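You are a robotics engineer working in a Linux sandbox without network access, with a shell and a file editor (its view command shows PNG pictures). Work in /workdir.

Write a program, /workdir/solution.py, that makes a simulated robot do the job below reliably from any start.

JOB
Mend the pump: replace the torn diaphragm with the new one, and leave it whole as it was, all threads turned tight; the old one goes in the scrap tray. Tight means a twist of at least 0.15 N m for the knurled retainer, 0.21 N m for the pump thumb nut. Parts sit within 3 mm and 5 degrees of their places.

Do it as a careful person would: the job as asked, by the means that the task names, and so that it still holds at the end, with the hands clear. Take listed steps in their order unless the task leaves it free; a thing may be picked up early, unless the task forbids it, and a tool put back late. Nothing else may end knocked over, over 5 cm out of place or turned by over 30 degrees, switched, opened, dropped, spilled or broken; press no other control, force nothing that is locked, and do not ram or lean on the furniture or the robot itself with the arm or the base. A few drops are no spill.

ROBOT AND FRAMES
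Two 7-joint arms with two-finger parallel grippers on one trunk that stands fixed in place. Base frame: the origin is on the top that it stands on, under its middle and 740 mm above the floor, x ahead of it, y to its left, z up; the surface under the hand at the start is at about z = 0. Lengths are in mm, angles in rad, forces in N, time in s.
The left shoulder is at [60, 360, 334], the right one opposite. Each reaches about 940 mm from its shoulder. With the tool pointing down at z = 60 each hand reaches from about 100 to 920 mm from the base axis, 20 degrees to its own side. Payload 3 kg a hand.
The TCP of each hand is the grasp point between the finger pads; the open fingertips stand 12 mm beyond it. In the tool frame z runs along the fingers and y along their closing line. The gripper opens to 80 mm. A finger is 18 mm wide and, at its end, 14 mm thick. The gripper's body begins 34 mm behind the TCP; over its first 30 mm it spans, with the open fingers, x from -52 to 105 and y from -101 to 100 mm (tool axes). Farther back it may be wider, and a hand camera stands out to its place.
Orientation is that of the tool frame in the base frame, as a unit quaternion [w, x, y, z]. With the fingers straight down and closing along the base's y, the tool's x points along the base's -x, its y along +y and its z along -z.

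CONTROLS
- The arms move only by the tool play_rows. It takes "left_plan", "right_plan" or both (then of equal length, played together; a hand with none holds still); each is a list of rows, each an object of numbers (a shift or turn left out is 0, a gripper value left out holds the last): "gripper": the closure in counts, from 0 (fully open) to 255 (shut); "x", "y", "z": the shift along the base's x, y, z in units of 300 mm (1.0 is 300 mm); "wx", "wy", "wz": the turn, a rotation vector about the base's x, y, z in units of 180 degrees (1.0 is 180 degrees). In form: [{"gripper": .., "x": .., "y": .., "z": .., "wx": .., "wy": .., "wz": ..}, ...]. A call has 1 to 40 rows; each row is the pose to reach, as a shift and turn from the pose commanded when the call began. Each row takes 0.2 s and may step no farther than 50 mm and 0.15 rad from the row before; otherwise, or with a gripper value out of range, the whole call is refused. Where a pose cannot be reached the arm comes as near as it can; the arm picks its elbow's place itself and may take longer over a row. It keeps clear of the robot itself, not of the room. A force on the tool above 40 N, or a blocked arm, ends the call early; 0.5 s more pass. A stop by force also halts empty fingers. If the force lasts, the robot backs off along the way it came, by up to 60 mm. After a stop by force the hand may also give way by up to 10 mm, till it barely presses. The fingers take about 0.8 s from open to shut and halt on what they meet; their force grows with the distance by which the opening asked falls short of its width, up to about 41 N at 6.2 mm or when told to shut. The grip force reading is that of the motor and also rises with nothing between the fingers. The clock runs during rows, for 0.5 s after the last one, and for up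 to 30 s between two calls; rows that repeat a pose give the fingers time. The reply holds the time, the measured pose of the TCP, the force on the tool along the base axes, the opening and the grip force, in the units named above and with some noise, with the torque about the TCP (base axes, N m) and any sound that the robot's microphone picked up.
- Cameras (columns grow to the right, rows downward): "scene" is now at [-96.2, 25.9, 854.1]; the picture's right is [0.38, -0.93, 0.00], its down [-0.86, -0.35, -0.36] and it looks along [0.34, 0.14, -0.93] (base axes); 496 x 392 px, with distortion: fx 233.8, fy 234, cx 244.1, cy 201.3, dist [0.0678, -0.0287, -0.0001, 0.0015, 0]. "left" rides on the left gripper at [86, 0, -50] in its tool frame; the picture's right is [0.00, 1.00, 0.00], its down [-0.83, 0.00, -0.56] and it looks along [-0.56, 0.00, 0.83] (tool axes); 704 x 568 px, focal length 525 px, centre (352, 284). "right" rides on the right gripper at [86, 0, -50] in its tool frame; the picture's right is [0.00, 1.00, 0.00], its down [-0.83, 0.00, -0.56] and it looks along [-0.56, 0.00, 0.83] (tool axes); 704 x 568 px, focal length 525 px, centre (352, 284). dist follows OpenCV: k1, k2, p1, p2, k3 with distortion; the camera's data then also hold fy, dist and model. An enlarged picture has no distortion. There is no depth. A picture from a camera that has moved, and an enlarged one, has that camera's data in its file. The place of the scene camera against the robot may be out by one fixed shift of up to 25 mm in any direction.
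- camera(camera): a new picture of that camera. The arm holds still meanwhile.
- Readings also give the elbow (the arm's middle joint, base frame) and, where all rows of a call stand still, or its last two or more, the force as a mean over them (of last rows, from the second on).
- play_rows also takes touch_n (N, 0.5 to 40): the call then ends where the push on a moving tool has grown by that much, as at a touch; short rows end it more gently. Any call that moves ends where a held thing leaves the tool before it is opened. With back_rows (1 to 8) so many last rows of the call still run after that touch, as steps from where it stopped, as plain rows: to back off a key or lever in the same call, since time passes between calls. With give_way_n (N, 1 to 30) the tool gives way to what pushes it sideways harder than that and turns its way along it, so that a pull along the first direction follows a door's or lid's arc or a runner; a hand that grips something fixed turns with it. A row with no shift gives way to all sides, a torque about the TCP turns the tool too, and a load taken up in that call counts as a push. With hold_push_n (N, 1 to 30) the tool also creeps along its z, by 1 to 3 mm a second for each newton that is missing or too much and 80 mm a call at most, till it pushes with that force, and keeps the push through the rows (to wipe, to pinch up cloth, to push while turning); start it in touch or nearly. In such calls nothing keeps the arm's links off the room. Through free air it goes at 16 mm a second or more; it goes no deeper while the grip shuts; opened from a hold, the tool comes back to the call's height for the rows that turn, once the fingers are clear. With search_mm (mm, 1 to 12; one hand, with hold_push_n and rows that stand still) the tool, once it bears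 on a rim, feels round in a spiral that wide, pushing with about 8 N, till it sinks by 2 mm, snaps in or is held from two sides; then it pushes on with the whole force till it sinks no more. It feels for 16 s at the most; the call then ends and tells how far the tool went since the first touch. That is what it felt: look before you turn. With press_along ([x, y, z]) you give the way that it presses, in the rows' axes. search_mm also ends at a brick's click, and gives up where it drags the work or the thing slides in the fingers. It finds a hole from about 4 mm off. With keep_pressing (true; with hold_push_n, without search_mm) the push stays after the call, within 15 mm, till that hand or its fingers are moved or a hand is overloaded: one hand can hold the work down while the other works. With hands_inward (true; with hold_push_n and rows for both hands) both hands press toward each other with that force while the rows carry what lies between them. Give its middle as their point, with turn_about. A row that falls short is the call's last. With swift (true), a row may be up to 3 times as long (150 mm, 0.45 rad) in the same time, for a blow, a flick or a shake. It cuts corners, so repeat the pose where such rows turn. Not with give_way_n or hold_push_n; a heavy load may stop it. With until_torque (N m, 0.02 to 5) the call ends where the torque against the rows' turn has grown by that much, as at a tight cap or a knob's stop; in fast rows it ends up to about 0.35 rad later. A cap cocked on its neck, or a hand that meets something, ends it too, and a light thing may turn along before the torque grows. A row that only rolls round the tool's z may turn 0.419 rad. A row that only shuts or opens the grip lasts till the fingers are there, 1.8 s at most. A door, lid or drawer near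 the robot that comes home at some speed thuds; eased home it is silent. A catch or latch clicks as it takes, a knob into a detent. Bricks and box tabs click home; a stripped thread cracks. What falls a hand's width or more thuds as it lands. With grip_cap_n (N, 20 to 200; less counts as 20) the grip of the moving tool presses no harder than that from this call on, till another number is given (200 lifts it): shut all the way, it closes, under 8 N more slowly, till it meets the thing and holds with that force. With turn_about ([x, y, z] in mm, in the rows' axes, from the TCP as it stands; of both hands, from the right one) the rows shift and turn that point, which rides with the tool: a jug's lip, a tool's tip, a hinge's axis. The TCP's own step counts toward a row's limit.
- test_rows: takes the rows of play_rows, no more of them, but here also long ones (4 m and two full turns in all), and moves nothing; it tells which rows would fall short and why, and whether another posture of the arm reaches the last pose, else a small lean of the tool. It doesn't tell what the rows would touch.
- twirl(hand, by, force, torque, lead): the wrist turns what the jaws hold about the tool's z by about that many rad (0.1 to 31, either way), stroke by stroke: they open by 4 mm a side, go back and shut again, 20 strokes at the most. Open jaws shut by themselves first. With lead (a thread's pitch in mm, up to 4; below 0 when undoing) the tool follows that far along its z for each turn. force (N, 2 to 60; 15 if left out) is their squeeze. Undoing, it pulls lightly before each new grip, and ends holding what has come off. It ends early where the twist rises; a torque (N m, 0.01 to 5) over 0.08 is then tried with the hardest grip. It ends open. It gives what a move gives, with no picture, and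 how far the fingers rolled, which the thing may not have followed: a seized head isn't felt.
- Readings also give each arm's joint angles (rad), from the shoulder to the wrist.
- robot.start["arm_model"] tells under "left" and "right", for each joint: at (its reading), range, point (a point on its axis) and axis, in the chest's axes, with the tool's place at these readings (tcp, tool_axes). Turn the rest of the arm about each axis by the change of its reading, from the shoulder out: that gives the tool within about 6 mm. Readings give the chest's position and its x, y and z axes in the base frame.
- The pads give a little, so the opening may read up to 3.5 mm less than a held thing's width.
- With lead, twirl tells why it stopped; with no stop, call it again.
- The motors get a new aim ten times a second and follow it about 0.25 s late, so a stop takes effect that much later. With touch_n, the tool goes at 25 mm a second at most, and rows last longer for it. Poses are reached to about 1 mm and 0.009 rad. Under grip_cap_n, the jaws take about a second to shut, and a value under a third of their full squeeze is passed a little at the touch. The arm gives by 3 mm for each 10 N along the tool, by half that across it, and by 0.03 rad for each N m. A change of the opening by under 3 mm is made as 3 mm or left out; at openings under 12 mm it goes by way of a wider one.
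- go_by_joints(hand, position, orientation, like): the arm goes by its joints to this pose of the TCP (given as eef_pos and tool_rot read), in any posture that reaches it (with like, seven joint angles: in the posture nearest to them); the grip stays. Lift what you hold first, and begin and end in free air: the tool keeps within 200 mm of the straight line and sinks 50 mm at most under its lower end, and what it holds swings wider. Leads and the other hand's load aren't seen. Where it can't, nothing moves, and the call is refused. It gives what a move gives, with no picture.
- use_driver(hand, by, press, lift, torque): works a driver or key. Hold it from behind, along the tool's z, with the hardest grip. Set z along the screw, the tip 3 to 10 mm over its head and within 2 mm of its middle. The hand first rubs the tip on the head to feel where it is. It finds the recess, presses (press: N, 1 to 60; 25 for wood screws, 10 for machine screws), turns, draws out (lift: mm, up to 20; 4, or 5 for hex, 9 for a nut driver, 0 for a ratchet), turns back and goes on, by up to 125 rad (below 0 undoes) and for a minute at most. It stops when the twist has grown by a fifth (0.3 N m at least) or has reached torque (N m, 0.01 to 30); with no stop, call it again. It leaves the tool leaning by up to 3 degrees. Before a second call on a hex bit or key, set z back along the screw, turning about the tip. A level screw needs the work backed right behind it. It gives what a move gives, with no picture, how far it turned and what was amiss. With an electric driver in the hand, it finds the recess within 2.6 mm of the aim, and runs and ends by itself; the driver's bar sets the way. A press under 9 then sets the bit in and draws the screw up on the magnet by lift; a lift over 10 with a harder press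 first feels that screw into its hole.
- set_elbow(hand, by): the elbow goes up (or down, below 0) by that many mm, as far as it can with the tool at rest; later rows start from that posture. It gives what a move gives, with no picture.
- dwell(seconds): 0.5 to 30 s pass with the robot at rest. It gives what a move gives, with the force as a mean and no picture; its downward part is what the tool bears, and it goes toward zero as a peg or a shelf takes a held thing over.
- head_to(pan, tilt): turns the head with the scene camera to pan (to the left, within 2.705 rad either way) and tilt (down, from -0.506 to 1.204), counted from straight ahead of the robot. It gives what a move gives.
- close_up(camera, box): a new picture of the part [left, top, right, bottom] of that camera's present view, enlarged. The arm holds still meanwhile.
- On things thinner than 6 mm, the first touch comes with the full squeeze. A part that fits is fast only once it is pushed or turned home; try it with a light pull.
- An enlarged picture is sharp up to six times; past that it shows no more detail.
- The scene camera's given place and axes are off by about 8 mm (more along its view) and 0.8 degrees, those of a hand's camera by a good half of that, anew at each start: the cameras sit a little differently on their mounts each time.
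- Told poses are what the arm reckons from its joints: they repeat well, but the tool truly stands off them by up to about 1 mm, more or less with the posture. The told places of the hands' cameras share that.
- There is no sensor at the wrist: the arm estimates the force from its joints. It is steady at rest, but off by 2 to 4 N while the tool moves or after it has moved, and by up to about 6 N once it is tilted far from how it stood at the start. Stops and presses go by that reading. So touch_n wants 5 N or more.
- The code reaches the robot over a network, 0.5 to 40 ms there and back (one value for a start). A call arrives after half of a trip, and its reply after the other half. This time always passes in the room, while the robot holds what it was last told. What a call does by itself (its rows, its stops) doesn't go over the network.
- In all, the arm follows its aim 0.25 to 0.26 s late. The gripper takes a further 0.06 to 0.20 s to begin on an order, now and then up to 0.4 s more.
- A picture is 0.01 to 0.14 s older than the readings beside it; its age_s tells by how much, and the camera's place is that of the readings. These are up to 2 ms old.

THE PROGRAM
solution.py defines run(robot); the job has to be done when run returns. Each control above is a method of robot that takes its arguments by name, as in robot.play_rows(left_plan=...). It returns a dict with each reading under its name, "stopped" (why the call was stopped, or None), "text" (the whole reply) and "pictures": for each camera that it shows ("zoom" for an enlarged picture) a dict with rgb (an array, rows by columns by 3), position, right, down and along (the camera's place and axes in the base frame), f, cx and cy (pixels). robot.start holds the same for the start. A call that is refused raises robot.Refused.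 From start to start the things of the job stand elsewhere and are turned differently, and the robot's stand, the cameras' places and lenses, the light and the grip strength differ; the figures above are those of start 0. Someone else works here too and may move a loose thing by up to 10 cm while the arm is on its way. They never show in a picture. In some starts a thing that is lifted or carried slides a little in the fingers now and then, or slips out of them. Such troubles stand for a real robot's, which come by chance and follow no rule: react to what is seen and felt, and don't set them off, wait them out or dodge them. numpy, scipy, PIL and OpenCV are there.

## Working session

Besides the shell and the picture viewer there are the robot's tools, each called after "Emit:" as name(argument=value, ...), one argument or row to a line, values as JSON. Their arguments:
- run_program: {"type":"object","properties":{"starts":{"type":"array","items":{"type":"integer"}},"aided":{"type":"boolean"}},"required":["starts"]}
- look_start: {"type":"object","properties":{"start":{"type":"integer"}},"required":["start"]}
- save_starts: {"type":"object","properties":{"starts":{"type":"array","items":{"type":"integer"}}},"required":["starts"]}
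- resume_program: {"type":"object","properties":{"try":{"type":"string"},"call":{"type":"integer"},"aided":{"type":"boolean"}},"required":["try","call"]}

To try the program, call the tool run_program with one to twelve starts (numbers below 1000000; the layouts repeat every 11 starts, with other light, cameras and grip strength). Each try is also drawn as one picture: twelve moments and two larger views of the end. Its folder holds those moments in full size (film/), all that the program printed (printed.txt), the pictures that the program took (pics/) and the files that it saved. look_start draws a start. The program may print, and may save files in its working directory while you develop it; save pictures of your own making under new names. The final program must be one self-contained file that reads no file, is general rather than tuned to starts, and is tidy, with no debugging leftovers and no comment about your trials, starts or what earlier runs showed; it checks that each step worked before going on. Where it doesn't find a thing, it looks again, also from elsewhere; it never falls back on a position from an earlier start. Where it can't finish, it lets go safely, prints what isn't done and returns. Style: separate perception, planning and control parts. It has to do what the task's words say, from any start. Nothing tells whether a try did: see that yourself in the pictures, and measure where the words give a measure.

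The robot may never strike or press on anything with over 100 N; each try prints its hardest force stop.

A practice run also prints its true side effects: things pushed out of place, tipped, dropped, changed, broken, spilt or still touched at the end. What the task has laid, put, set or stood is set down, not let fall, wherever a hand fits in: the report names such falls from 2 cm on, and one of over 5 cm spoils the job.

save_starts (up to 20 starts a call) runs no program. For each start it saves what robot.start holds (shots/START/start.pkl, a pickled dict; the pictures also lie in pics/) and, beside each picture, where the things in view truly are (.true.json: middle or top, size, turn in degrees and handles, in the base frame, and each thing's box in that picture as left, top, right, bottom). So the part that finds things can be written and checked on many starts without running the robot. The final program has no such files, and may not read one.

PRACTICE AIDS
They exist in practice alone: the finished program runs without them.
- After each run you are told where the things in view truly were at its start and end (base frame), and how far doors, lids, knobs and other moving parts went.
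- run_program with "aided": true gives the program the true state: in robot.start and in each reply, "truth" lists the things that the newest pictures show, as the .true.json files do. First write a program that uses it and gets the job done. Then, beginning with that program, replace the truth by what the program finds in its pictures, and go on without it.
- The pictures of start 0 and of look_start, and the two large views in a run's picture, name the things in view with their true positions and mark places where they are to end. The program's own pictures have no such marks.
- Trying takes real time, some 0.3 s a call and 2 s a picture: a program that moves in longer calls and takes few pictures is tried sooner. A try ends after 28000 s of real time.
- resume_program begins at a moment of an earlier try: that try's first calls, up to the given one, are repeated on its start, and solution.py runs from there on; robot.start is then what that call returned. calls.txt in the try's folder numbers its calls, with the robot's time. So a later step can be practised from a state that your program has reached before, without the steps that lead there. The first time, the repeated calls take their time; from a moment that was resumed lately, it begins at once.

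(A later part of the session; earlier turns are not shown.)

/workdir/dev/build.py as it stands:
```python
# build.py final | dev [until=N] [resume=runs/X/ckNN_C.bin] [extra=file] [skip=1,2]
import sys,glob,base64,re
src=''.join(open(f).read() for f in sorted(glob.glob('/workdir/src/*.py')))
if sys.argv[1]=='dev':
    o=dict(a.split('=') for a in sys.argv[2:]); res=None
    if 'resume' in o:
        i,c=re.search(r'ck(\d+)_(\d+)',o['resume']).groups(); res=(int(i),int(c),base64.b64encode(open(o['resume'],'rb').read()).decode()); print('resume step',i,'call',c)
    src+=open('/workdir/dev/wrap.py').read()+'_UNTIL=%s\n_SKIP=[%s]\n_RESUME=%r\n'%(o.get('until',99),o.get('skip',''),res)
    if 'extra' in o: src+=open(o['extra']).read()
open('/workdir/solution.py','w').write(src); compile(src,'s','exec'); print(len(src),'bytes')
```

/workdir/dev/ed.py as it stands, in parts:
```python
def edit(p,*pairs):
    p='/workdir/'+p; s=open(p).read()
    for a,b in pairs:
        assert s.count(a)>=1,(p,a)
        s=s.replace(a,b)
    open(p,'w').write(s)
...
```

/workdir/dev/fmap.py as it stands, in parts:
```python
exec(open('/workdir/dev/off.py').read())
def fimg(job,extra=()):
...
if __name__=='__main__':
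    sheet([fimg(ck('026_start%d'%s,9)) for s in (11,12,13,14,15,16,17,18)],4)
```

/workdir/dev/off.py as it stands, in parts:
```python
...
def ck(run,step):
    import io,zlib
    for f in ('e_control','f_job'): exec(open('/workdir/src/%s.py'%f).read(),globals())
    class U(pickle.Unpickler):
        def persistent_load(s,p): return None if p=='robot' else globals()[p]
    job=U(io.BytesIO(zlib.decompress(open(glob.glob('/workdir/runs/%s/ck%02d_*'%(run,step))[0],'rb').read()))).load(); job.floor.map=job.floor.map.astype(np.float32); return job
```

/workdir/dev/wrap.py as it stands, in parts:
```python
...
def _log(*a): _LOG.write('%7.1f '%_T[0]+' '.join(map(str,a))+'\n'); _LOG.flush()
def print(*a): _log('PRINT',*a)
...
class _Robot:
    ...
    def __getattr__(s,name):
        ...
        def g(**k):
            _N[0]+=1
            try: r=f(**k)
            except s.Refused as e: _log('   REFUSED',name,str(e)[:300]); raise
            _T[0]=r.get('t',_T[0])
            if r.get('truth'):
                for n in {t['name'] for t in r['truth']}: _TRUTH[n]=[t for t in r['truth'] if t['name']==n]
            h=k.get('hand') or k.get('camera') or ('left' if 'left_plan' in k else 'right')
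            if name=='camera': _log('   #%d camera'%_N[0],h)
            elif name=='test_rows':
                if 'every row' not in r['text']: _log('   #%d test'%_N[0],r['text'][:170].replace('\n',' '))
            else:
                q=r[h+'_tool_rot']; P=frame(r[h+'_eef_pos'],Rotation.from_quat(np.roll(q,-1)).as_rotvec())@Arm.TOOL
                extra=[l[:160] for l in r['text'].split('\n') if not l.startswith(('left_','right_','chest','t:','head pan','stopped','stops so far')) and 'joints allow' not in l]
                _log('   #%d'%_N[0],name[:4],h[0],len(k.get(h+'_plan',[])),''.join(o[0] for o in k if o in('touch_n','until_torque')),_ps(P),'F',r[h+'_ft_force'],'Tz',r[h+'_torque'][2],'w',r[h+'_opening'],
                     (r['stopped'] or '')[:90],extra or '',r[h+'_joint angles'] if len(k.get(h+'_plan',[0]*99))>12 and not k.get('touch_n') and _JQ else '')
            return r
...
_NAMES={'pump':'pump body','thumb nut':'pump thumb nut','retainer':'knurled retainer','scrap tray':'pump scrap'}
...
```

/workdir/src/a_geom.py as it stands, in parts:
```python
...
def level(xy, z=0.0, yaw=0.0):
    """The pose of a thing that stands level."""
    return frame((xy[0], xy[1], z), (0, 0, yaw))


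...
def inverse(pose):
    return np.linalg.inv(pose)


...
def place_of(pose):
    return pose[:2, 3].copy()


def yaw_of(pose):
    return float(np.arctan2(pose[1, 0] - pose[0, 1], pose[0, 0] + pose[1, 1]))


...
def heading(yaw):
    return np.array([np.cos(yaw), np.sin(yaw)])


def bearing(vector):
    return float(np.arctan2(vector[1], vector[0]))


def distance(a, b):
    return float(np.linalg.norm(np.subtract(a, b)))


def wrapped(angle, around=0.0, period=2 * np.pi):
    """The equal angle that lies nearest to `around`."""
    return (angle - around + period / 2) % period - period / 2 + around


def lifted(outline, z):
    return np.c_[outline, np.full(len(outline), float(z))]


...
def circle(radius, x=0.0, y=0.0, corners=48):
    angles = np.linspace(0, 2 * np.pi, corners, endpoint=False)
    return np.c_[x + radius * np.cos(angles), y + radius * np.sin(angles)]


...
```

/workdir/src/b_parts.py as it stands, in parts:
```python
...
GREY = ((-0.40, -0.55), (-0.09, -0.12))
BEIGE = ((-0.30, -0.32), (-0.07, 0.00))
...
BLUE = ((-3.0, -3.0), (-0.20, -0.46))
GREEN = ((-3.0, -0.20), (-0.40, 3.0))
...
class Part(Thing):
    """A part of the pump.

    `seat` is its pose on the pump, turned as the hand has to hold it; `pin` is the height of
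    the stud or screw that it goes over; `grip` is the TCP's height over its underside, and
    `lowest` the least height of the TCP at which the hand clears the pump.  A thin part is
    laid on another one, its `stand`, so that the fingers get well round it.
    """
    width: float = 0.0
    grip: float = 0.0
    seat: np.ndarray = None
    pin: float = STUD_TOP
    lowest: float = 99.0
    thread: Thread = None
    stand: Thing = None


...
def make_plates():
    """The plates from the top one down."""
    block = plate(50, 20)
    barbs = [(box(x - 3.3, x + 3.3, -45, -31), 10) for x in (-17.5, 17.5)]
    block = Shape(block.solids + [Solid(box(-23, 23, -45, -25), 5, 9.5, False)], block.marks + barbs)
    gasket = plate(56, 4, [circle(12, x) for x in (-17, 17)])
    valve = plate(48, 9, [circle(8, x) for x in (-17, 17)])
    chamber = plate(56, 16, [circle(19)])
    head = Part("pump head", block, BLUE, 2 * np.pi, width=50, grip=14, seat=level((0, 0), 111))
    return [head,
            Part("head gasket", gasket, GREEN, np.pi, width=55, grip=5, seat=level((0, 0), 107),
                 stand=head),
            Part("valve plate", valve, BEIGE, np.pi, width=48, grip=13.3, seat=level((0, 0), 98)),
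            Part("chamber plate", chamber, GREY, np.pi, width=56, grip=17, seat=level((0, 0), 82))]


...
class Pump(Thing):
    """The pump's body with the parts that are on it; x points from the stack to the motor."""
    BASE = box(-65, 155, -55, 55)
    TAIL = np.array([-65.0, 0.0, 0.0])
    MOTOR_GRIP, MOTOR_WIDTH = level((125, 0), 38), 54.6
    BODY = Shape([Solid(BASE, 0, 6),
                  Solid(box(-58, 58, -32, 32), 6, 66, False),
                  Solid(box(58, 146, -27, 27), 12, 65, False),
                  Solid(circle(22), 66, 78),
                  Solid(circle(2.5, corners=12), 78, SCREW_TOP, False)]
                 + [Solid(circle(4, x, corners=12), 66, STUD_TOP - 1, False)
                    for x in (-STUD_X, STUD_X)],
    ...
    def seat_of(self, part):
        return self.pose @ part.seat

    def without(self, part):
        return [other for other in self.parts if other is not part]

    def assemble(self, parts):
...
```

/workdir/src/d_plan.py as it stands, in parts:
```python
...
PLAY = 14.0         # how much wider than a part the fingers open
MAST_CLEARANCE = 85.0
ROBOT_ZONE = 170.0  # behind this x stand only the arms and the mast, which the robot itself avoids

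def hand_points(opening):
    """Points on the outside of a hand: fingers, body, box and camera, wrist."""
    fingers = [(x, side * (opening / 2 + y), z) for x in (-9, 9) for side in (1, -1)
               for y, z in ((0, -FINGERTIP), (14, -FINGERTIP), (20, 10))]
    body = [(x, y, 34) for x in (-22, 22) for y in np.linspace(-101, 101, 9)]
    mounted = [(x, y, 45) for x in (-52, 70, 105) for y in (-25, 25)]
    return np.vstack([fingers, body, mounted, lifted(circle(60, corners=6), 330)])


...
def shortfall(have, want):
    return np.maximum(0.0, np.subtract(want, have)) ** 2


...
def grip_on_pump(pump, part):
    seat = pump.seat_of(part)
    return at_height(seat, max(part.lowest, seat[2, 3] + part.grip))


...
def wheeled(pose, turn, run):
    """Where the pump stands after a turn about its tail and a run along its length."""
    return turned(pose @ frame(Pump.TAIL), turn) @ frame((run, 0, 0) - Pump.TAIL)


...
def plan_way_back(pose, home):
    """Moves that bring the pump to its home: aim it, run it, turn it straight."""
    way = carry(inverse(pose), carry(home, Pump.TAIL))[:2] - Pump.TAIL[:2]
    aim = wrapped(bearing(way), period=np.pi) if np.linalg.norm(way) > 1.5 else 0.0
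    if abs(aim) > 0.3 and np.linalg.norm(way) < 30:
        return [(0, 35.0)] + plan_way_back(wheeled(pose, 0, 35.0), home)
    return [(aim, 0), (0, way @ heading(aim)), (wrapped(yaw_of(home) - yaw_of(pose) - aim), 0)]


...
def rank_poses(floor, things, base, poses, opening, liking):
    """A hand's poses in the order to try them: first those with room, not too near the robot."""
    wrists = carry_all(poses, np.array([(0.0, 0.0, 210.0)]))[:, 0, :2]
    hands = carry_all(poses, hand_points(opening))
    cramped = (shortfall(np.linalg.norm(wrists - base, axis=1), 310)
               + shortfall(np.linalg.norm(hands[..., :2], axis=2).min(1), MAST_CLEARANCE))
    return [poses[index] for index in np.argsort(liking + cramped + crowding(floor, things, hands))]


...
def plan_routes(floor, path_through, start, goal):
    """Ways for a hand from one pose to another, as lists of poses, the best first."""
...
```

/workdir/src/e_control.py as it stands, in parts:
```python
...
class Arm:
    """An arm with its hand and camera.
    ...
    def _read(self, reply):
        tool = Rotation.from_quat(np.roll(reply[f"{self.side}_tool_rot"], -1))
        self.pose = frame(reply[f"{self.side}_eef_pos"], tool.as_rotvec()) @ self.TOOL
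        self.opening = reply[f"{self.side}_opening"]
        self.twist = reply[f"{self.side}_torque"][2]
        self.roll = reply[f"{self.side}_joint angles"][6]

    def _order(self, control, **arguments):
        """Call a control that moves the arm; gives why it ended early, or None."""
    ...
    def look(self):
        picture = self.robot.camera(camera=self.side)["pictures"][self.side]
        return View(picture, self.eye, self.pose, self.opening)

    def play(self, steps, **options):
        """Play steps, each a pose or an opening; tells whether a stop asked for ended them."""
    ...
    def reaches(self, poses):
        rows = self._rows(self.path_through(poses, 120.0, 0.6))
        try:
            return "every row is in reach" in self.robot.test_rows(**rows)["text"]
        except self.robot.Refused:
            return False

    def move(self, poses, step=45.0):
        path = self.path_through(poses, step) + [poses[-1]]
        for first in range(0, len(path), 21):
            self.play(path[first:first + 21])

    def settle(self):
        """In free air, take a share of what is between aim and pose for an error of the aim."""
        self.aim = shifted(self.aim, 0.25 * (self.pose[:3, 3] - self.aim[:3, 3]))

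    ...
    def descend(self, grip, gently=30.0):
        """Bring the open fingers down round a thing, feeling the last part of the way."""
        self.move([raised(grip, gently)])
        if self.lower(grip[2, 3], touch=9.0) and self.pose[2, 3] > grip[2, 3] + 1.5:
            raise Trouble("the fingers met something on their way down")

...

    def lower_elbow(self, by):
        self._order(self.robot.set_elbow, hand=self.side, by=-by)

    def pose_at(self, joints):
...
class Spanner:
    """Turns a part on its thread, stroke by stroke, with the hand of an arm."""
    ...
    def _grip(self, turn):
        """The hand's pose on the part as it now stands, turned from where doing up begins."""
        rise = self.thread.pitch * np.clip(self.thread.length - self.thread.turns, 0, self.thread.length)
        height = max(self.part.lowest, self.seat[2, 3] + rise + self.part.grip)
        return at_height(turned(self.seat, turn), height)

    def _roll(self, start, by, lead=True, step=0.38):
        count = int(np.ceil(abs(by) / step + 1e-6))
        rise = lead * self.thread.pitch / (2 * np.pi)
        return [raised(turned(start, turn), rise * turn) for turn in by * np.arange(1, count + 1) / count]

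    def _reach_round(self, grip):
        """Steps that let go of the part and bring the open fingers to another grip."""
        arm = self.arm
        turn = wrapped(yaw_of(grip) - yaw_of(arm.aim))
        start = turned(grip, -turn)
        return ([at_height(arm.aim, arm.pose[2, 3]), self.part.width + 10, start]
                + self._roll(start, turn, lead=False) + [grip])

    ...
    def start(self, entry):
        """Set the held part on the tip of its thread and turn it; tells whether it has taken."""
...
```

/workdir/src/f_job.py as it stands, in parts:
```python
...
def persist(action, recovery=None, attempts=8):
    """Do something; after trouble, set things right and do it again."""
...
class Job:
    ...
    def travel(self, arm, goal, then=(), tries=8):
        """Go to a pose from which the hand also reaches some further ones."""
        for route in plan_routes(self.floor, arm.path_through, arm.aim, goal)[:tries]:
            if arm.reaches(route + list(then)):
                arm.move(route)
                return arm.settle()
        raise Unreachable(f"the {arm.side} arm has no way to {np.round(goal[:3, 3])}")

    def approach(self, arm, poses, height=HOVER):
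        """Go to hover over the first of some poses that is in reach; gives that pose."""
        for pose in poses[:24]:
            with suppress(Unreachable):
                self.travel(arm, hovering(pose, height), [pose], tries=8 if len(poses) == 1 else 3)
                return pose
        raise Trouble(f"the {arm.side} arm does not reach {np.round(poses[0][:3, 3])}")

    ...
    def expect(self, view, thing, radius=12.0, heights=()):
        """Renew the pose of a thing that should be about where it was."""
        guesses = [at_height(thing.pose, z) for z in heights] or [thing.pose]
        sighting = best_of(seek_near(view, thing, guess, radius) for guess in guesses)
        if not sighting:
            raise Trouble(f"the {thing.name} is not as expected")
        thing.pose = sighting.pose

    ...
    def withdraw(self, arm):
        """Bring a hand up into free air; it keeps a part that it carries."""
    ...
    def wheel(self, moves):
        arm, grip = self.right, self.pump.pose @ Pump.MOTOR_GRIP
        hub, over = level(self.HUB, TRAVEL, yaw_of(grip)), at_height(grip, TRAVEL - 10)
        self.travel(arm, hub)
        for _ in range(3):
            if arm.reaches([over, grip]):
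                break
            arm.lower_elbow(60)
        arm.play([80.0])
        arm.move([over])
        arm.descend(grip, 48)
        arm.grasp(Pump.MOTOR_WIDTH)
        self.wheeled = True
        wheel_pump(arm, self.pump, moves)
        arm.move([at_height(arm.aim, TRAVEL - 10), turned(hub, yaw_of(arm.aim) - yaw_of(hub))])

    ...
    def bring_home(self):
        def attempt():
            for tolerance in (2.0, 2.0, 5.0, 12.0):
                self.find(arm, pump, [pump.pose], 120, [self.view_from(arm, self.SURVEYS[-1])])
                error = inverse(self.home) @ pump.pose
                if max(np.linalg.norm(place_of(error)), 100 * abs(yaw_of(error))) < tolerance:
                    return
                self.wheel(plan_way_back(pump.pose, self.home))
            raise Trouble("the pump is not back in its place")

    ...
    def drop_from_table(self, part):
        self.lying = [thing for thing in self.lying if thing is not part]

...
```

View /tmp/a.png

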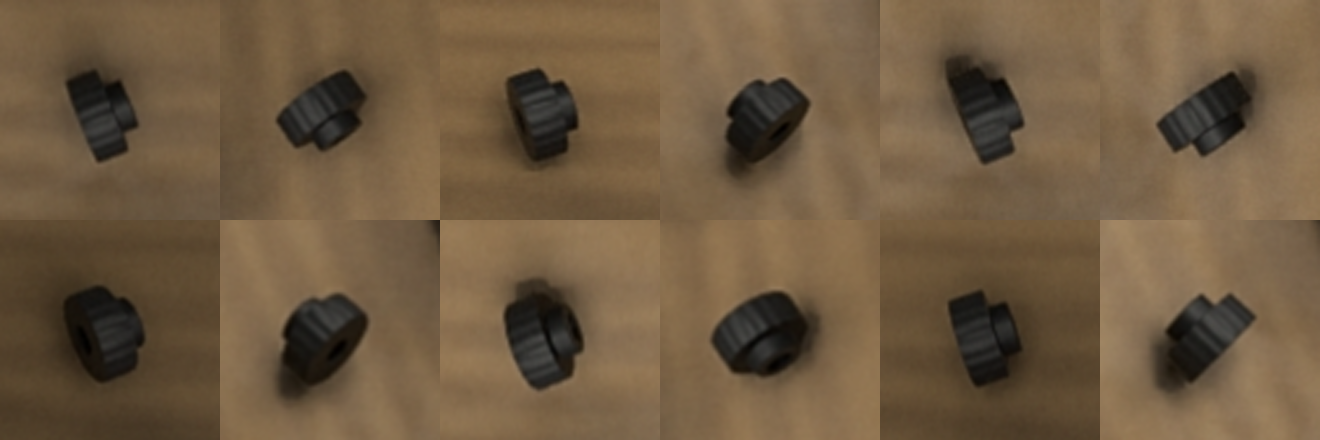

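```bash
cd /workdir; cat > /tmp/h.py <<'E'
exec(open('/workdir/dev/off.py').read())
import re
for s in (11,12,13,14,16,17,19,20):
    job=ck('026_start%d'%s,20); L=open('runs/026_start%d/log.txt'%s).read(); 
    t0=re.search(r'find pump .*TRUTH \[([-0-9.]+) ([-0-9.]+) .*\] y([-0-9]+)',L); H=level((float(t0[1]),float(t0[2])),0,np.radians(float(t0[3])))
    e=inverse(H)@job.home
    out='%d home err %.1f %.1f %.1f |'%(s,*e[:2,3],np.degrees(yaw_of(e)))
    for k,m in enumerate(re.finditer(r'find pump \[([-0-9.]+) ([-0-9.]+) 0.0\] y([-0-9.]+)',L[L.index('STEP 20'):])):
        P=level((float(m[1]),float(m[2])),0,np.radians(float(m[3]))); e=inverse(job.home)@P
        out+=' (%.1f %.1f %.1f)'%(*e[:2,3],np.degrees(yaw_of(e)))
        if k==0: out+=str(np.round(plan_way_back(P,job.home),2).tolist())
    print(out)
E
python3 /tmp/h.py; cat dev/tz.py | head -30; python3 dev/tz.py 026_start19 | cut -c1-900
```

```text
11 home err 0.4 0.2 -0.0 | (9.2 82.4 49.0)[[-0.04, 0.0], [0.0, -45.87], [-0.81, 0.0]] (2.7 2.8 -0.9) (29.4 3.7 -0.6)
12 home err 0.6 -0.4 -0.2 | (96.3 59.3 20.8)[[-0.02, 0.0], [0.0, -106.82], [-0.35, 0.0]] (3.1 1.1 -0.7) (6.5 -1.5 -0.2) (1.6 -1.1 0.1)
13 home err 0.7 0.5 -0.7 | (134.9 30.6 10.5)[[-0.04, 0.0], [0.0, -137.28], [-0.14, 0.0]] (3.2 1.7 -0.8) (4.0 -0.3 -0.4)
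14 home err -0.7 -0.1 -0.0 | (2.5 -2.5 0.0)[[0.0, 35.0], [-0.07, 0.0], [0.0, -37.6], [0.07, 0.0]] (2.8 -0.9 -0.7)
16 home err -1.1 0.3 0.1 | (60.9 80.5 33.0)[[-0.01, 0.0], [0.0, -84.41], [-0.56, 0.0]] (4.0 2.3 -0.4) (4.6 0.5 0.6)
17 home err -0.4 0.6 0.0 | (87.2 -22.7 -6.3)[[-0.07, 0.0], [0.0, -88.96], [0.18, 0.0]] (1.6 -0.3 0.4)
19 home err -0.9 0.7 0.3 | (-0.2 -1.3 0.5)[[0.0, 35.0], [-0.05, 0.0], [0.0, -34.86], [0.04, 0.0]]
20 home err -0.6 -0.6 0.8 | (5.4 -1.2 0.3)[[-0.29, 0.0], [0.0, -5.66], [0.29, 0.0]] (2.2 -1.6 0.2)
import sys,re
# print tighten sequences compactly: yaw change and Tz
for run in sys.argv[1:]:
    L=open('/workdir/runs/%s/log.txt'%run).read().split('\n'); seq=[]
    for l in L:
        m=re.search(r'play r (\d+) (\w*) *\[.*?\] y(\S+) .* Tz (\S+) w (\S+)',l)
        if 'STEP' in l: step=l.split()[2]
        if m:
            n,y,tz,w=int(m.group(1)),float(m.group(3)),float(m.group(4)),float(m.group(5))
            if n>1: seq=['(%d)'%round(tz*100)]; y0=y
            else: seq.append(('%d' if w<32 else '|%d|')%round(tz*100)); y1=y
        m=re.search(r'tighten (\w)\w* turns (\S+)',l)
        if m: print(run[-2:],step,m.group(1),m.group(2),'%.0fdeg'%(y0-y1),' '.join(seq))
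19 11 F 0.44 26deg (2) 6 2 9 9 6 1 -3 -5 0 -1 0 |-1| -2 -4 -4 -8 -5 -5 -6 -6 -6 -3 4 |2| 2 5 8 5 10 8 7 11 12 9 4 |3|
19 11 T 5.96 4deg (11) 12 31 24 37 43 |14|
19 16 F 4.84 26deg (3) 4 5 11 6 9 -3 -2 -2 -3 2 4 |2| 2 3 2 4 4 9 4 6 2 1 0 |0| 1 3 3 -3 1 -2 -4 -1 4 1 2 |1|
19 16 F 5.96 26deg (4) 6 14 5 5 3 -4 -2 4 5 9 13 |4| 11 13 17 13 9 10 8 18 20 23 19 |9| 10 20 21 17 19 18 23 15 14 18 6 |-6|
19 16 T 6.00 8deg (-7) -10 6 13 13 13 14 19 28 24 26 26 |-4|
19 17 T 6.01 16deg (-1) 4 12 20 17 22 27 17 32 24 25 29 |5| 8 31 34 24 35 38 38 39 48 |-7|
19 18 T 6.40 5deg (-3) -2 16 4 9 17 31 35 |5|
19 19 T 6.40 1deg (9) 7 47 |7|
```

```bash
cd /workdir; cat dev/ed.py; cat > /tmp/e1.py <<'E'
exec(open('/workdir/dev/ed.py').read())
edit('src/b_parts.py',
('''    head = Part("pump head", block, BLUE, 2 * np.pi, width=50, grip=14, seat=level((0, 0), 111))
    return [head,
            Part("head gasket", gasket, GREEN, np.pi, width=55, grip=5, seat=level((0, 0), 107),
                 stand=head),
            Part("valve plate", valve, BEIGE, np.pi, width=48, grip=13.3, seat=level((0, 0), 98)),
            Part("chamber plate", chamber, GREY, np.pi, width=56, grip=17, seat=level((0, 0), 82))]
''','''    plates = [Part("pump head", block, BLUE, 2 * np.pi, width=50, grip=14, seat=level((0, 0), 111)),
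              Part("head gasket", gasket, GREEN, np.pi, width=55, grip=5, seat=level((0, 0), 107)),
              Part("valve plate", valve, BEIGE, np.pi, width=48, grip=13.3, seat=level((0, 0), 98)),
              Part("chamber plate", chamber, GREY, np.pi, width=56, grip=17, seat=level((0, 0), 82))]
    for stand, part in zip(plates, plates[1:]):
        part.stand = stand
    return plates
'''),
('''    `lowest` the least height of the TCP at which the hand clears the pump.  A thin part is
    laid on another one, its `stand`, so that the fingers get well round it.
''','''    `lowest` the least height of the TCP at which the hand clears the pump.  A part may be laid
    on another one, its `stand`: that saves room, and the fingers get well round a thin part.
'''),
('TAIL = np.array([-65.0, 0.0, 0.0])','TAIL = np.array([-61.0, 0.0, 0.0])'))
edit('src/d_plan.py',
('''    return np.vstack([fingers, body, mounted, lifted(circle(60, corners=6), 330)])''',
'''    wrist = [lifted(circle(52, corners=8), z) for z in (150, 240, 320)]
    return np.vstack([fingers, body, mounted] + wrist)'''),
('''    aim = wrapped(bearing(way), period=np.pi) if np.linalg.norm(way) > 1.5 else 0.0
    if abs(aim) > 0.3 and np.linalg.norm(way) < 30:
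        return [(0, 35.0)] + plan_way_back(wheeled(pose, 0, 35.0), home)
    return [(aim, 0), (0, way @ heading(aim)), (wrapped(yaw_of(home) - yaw_of(pose) - aim), 0)]''',
'''    aim = wrapped(bearing(way), period=np.pi) if abs(way[1]) > 1.0 else 0.0
    if abs(aim) > 0.3 and np.linalg.norm(way) < 20:
        return [(0, 5.0)] + plan_way_back(wheeled(pose, 0, 5.0), home)
    run = way @ heading(aim)
    return [(aim, 0), (0, run + np.clip(run, -WHEELING_LAG, WHEELING_LAG)),
            (wrapped(yaw_of(home) - yaw_of(pose) - aim), 0)]'''),
('''MAST_CLEARANCE = 85.0
''','''WHEELING_LAG = 2.5  # by so much the pump falls short of a run
MAST_CLEARANCE = 85.0
'''),
('''    cramped = (shortfall(np.linalg.norm(wrists - base, axis=1), 310)
''','''    rolls = [wrapped(yaw_of(pose) - bearing(place_of(pose) - base) - np.sign(base[1]) * 2.35) for pose in poses]
    cramped = (shortfall(np.linalg.norm(wrists - base, axis=1), 310) + 500 * shortfall(2.0, np.abs(rolls))
'''))
edit('src/e_control.py',
('''        self.roll = reply[f"{self.side}_joint angles"][6]
''','''        _, _, self.swivel, _, _, _, self.roll = reply[f"{self.side}_joint angles"]
'''),
('''    def lower_elbow(self, by):
        self._order(self.robot.set_elbow, hand=self.side, by=-by)
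''','''    def raise_elbow(self, by):
        self._order(self.robot.set_elbow, hand=self.side, by=by)

    def straighten(self):
        """Bring back an elbow that has wandered to one side."""
        if not self.held and 0.35 < abs(self.swivel) < 1.5:
            self.raise_elbow(150)
'''))
edit('src/f_job.py',
('''        for route in plan_routes(self.floor, arm.path_through, arm.aim, goal)[:tries]:
            if arm.reaches(route + list(then)):
                arm.move(route)
                return arm.settle()''','''        for route in plan_routes(self.floor, arm.path_through, arm.aim, goal)[:tries]:
            if arm.reaches(route + list(then)):
                arm.straighten()
                arm.move(route)
                arm.straighten()
                return arm.settle()'''),
('arm.lower_elbow(60)','arm.raise_elbow(-60)'),
('for tolerance in (2.0, 2.0, 5.0, 12.0):','for tolerance in (2.0, 2.5, 5.0, 12.0):'),
('100 * abs(yaw_of(error))','60 * abs(yaw_of(error))'))
E
python3 /tmp/e1.py; grep -n "shortfall(2.0" src/d_plan.py; cat dev/mock.py | head -50
```

```text
def edit(p,*pairs):
    p='/workdir/'+p; s=open(p).read()
    for a,b in pairs:
        assert s.count(a)>=1,(p,a)
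        s=s.replace(a,b)
    open(p,'w').write(s)
def between(p,a,b,new):
    p='/workdir/'+p; s=open(p).read(); i=s.index(a); j=s.index(b,i) if b else len(s); open(p,'w').write(s[:i]+new+s[j:])
153:    cramped = (shortfall(np.linalg.norm(wrists - base, axis=1), 310) + 500 * shortfall(2.0, np.abs(rolls))
import glob,pickle,time,sys
exec(''.join(open(f).read() for f in sorted(glob.glob('/workdir/src/*.py'))))
W=pickle.load(open('/workdir/dev/worlds.pkl','rb')); K=int(sys.argv[1]) if len(sys.argv)>1 else 3
mount,table,PP,TP,d,T=W[K]
class Robot:
    class Refused(Exception): pass
    def __init__(s):
        s.start=pickle.load(open('/workdir/shots/%d/start.pkl'%K,'rb')); s.t=0; s.n=0
        s.P={h:frame(s.start[h+'_eef_pos'],Rotation.from_quat(np.roll(s.start[h+'_tool_rot'],-1)).as_rotvec()) for h in('left','right')}; s.w={'left':80,'right':80}; s.tw=0
    def rep(s,stop=None):
        r={'stopped':stop,'text':'every row is in reach','t':s.t}
        for h,P in s.P.items():
            H=P@Arm.TOOL; az=bearing(place_of(H)-BASES[h]); q=wrapped((az-yaw_of(H)+np.pi)*(1 if h=='right' else -1),-0.785)
            r.update({h+'_eef_pos':P[:3,3].tolist(),h+'_tool_rot':np.roll(Rotation.from_matrix(P[:3,:3]).as_quat(),1).tolist(),h+'_opening':s.w[h],h+'_torque':[0,0,s.tw],h+'_joint angles':[0]*6+[q]})
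        return r
    def play_rows(s,**k):
        h='left' if 'left_plan' in k else 'right'; rows=k[h+'_plan']; assert 1<=len(rows)<=40,len(rows); P0=prev=s.P[h]; s.n+=1
        for r in rows:
            P=np.eye(4); P[:3,3]=P0[:3,3]+300*np.array([r.get(a,0) for a in'xyz']); P[:3,:3]=cv2.Rodrigues(np.pi*np.array([r.get(a,0.) for a in('wx','wy','wz')]))[0]@P0[:3,:3]
            w=turn_between(prev,P); a=np.linalg.norm(w); dd=distance(P[:3,3],prev[:3,3]); assert dd<=50,dd
            assert a<=0.15 or (a<0.419 and np.hypot(*w[:2])<0.01 and dd<1),(w,dd)
            prev=P; s.t+=0.2
            if 'gripper' in r: s.w[h]=80*(1-r['gripper']/255)
        if len(rows)==1: s.tw=s.tw+0.13 if s.w[h]==0 else 0
        s.P[h]=P; s.t+=0.5; return s.rep()
    def test_rows(s,**k): assert len(list(k.values())[0])<=40; return s.rep()
    def go_by_joints(s,hand,position,orientation,like): s.P[hand]=frame(position,Rotation.from_quat(np.roll(orientation,-1)).as_rotvec()); s.t+=2; return s.rep()
    def camera(s,camera):
        s.pics=getattr(s,'pics',0)+1; p,_=pickle.load(open(d+'/survey%s.pkl'%'AB'[s.pics%2==0],'rb')); return {'pictures':{camera:p}}
def seek_near(view,thing,guess,radius=12): return Sighting(guess,1,Match(view,0,0,0,0))
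def seek(view,thing,guess,radius,avoid=()): return Sighting(TP if thing.name=='scrap tray' else guess,1,None)
def first_sight(view,thing,guess,radius): view.eye.mount=mount; return Sighting(PP if thing.name=='pump' else level((200,490),20),1,None)
def calibrate(s,thing,h): return thing.pose
def confirm(*a): return True
def in_hand(view,p,hold): return hold
Job.find.__defaults__=((),seek)
Arm.expect_width=lambda s,w:None; Arm._check_hold=lambda s:None
def lower(s,h,touch=7):
    f=sys._getframe(1); n=f.f_code.co_name
    z={'descend':h,'scrap':h,'slip_on':h,'start':h+4,'push_home':h+5,'lay':f.f_locals.get('pose',np.eye(4))[2,3]}[n]
    s.move([at_height(s.aim,z)],2.0); return z>h
Arm.lower=lower
Arm.pulls_free=lambda s: sys._getframe(1).f_code.co_name=='undo' and sys._getframe(1).f_locals['thread'].turns<0.1
R=Robot(); job=Job(R)
for name,step in job.steps():
    t=time.time(); step(); print('%-45s t %.0f calls %d cpu %.1f'%(name,R.t,R.n,time.time()-t),np.round(job.right.aim[:3,3]))
job.finish(); print(R.t,R.pics)
```

```bash
cd /workdir; cat > /tmp/e2.py <<'E'
exec(open('/workdir/dev/ed.py').read())
edit('src/f_job.py',
('''        for route in plan_routes(self.floor, arm.path_through, arm.aim, goal)[:tries]:
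            if arm.reaches(route + list(then)):
                arm.straighten()
''','''        arm.straighten()
        for route in plan_routes(self.floor, arm.path_through, arm.aim, goal)[:tries]:
            if arm.reaches(route + list(then)):
'''))
edit('dev/wrap.py',("if len(k.get(h+'_plan',[0]*99))>12 and","if len(k.get(h+'_plan',[0]*99))>9 and"))
E
python3 /tmp/e2.py
cat > dev/x_drop.py <<'E'

# ---- drop injection (development only) ----
_DROP=[None]; _RNG=[None]; _WATCH=[None,None]; _P=0.75; _MAXDROPS=2; _COUNT={}
_take0=Arm.take
def _take(s,part):
    _take0(s,part)
    if _RNG[0] is None: _RNG[0]=np.random.default_rng(int(abs(s.robot.start['pictures']['scene']['position'][0])*1000))
    g=_RNG[0]; _DROP[0]=None
    if g.random()<_P and _COUNT.get(id(part),0)<_MAXDROPS and _WANT(s,part):
        _DROP[0]=int(g.integers(1,7) if g.random()<0.35 else g.integers(1,26 if s.side=='right' else 60))
def _WANT(s,part): return True
Arm.take=_take
_order0=Arm._order
def _order(s,control,**k):
    rows=k.get(s.side+'_plan')
    if control.__name__=='g' and _DROP[0] is not None and rows and s.held:
        if k.get('touch_n'): _DROP[0]=None
        elif _DROP[0]<len(rows):
            n=_DROP[0]; _DROP[0]=None; rows=(rows+[rows[-1]]*3)[:n+4]; rows=[dict(r) for r in rows]
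            for r in rows[n:]: r['gripper']=255*(1-(s.held.width+5)/80)
            _COUNT[id(s.held)]=_COUNT.get(id(s.held),0)+1; _WATCH[:]=[s.held,None]
            r=rows[min(n+1,len(rows)-1)]; _log('DROP',s.held.name,np.round(s.aim[:3,3]+300*np.array([r['x'],r['y'],r['z']])))
            _order0(s,control,**{s.side+'_plan':rows}); _order0(s,control,**{s.side+'_plan':[{'gripper':255*(1-(s.held.width-8)/80)}]})
            return 'the held thing left the tool'
        else: _DROP[0]-=len(rows)
    return _order0(s,control,**k)
Arm._order=_order
_look0=Arm.look
def _look(s):
    v=_look0(s); p=_WATCH[0]
    if p is not None:
        t=str([(t.get('centre'),t.get('yaw'),t.get('tilt'),t.get('foot_top_z')) for t in _TRUTH.get(_NAMES.get(p.name,p.name),[])])
        if t!=_WATCH[1]: _WATCH[1]=t; _log('WATCH',p.name,t)
    return v
Arm.look=_look
E
cat > dev/x_stat.py <<'E'
_pl=plan_lookouts
def plan_lookouts(floor,place): return _pl(floor,place)[:3]
persist.__defaults__=(None,3)
_tr=Job.transfer
def _transfer(s,arm,part,deliver):
    try: _tr(s,arm,part,deliver)
    except Lost as e:
        _log('LOST',part.name,e); _DROP[0]=None
        with suppress(Trouble): s.withdraw(arm)
        s.drop_from_table(part); s.pump.assemble(s.pump.without(part))
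Job.transfer=_transfer
def _is8(job): return distance(place_of(job.home),(229,124))<15
def _WANT(s,part): return not _L8[0]
_L8=[False]
def _curve(job,part,n,step,back):
    arm,pump=job.right,job.pump
    job.approach(arm,[grip_on_pump(pump,part)]); arm.play([part.width+PLAY]); job.expect(arm.look(),pump); arm.descend(grip_on_pump(pump,part))
    sp=Spanner(arm,part,pump.seat_of(part)); g=sp._grip(-part.thread.sweep/2)
    def yaws(): arm.look(); return [t['yaw'] for t in _TRUTH.get(_NAMES[part.name],[])]+[t['yaw'] for t in _TRUTH.get('pump body',[])]
    _log('CURVE',part.name,yaws())
    for k,d in enumerate([0.1]*4+[0.5]*back+[-step]*n):
        arm.play(sp._reach_round(g)+[0.0]); t0=arm.twist
        arm.play(sp._roll(g,d,step=0.1)); t1=arm.twist; e=yaw_of(inverse(arm.aim)@arm.pose)
        arm.play([part.width+10]); t2=arm.twist; e-=yaw_of(inverse(arm.aim)@arm.pose)
        _log('CURVE %.2f  %.2f %.2f %.2f  twist %.2f give %.2f'%(d,t0,t1,t2,t1-t2,e/0.03),yaws() if k%2 else '')
    job.withdraw(arm)
_to=Job.take_off
def _take_off(s,part):
    if _is8(s):
        _L8[0]=True
        if part is s.nuts[0]: _curve(s,part,26,0.2,2)
        if part.name=='retainer': _curve(s,part,22,0.15,1); raise Exception('done')
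    _to(s,part)
Job.take_off=_take_off
E
cat dev/x_drop.py dev/x_stat.py > /tmp/x.py; python3 dev/build.py dev until=9 extra=/tmp/x.py; sed -i 's/\[0\]\*6+\[q\]/[0]*6+[q]/' dev/mock.py; python3 dev/mock.py 3 | tail -8
```

```text
83322 bytes
fit the head gasket                           t 793 calls 330 cpu 0.1 [213. 108. 192.]
fit the pump head                             t 819 calls 343 cpu 0.1 [213. 108. 205.]
fit the thumb nut                             t 953 calls 394 cpu 0.2 [192. 147. 226.]
fit the thumb nut                             t 1087 calls 445 cpu 0.2 [234.  70. 226.]
check the twist of the thumb nut              t 1103 calls 455 cpu 0.0 [192. 147. 226.]
check the twist of the thumb nut              t 1119 calls 465 cpu 0.0 [234.  70. 226.]
put the pump back in its place                t 1157 calls 482 cpu 0.2 [293. 170. 400.]
1162.2000000000985 59
```

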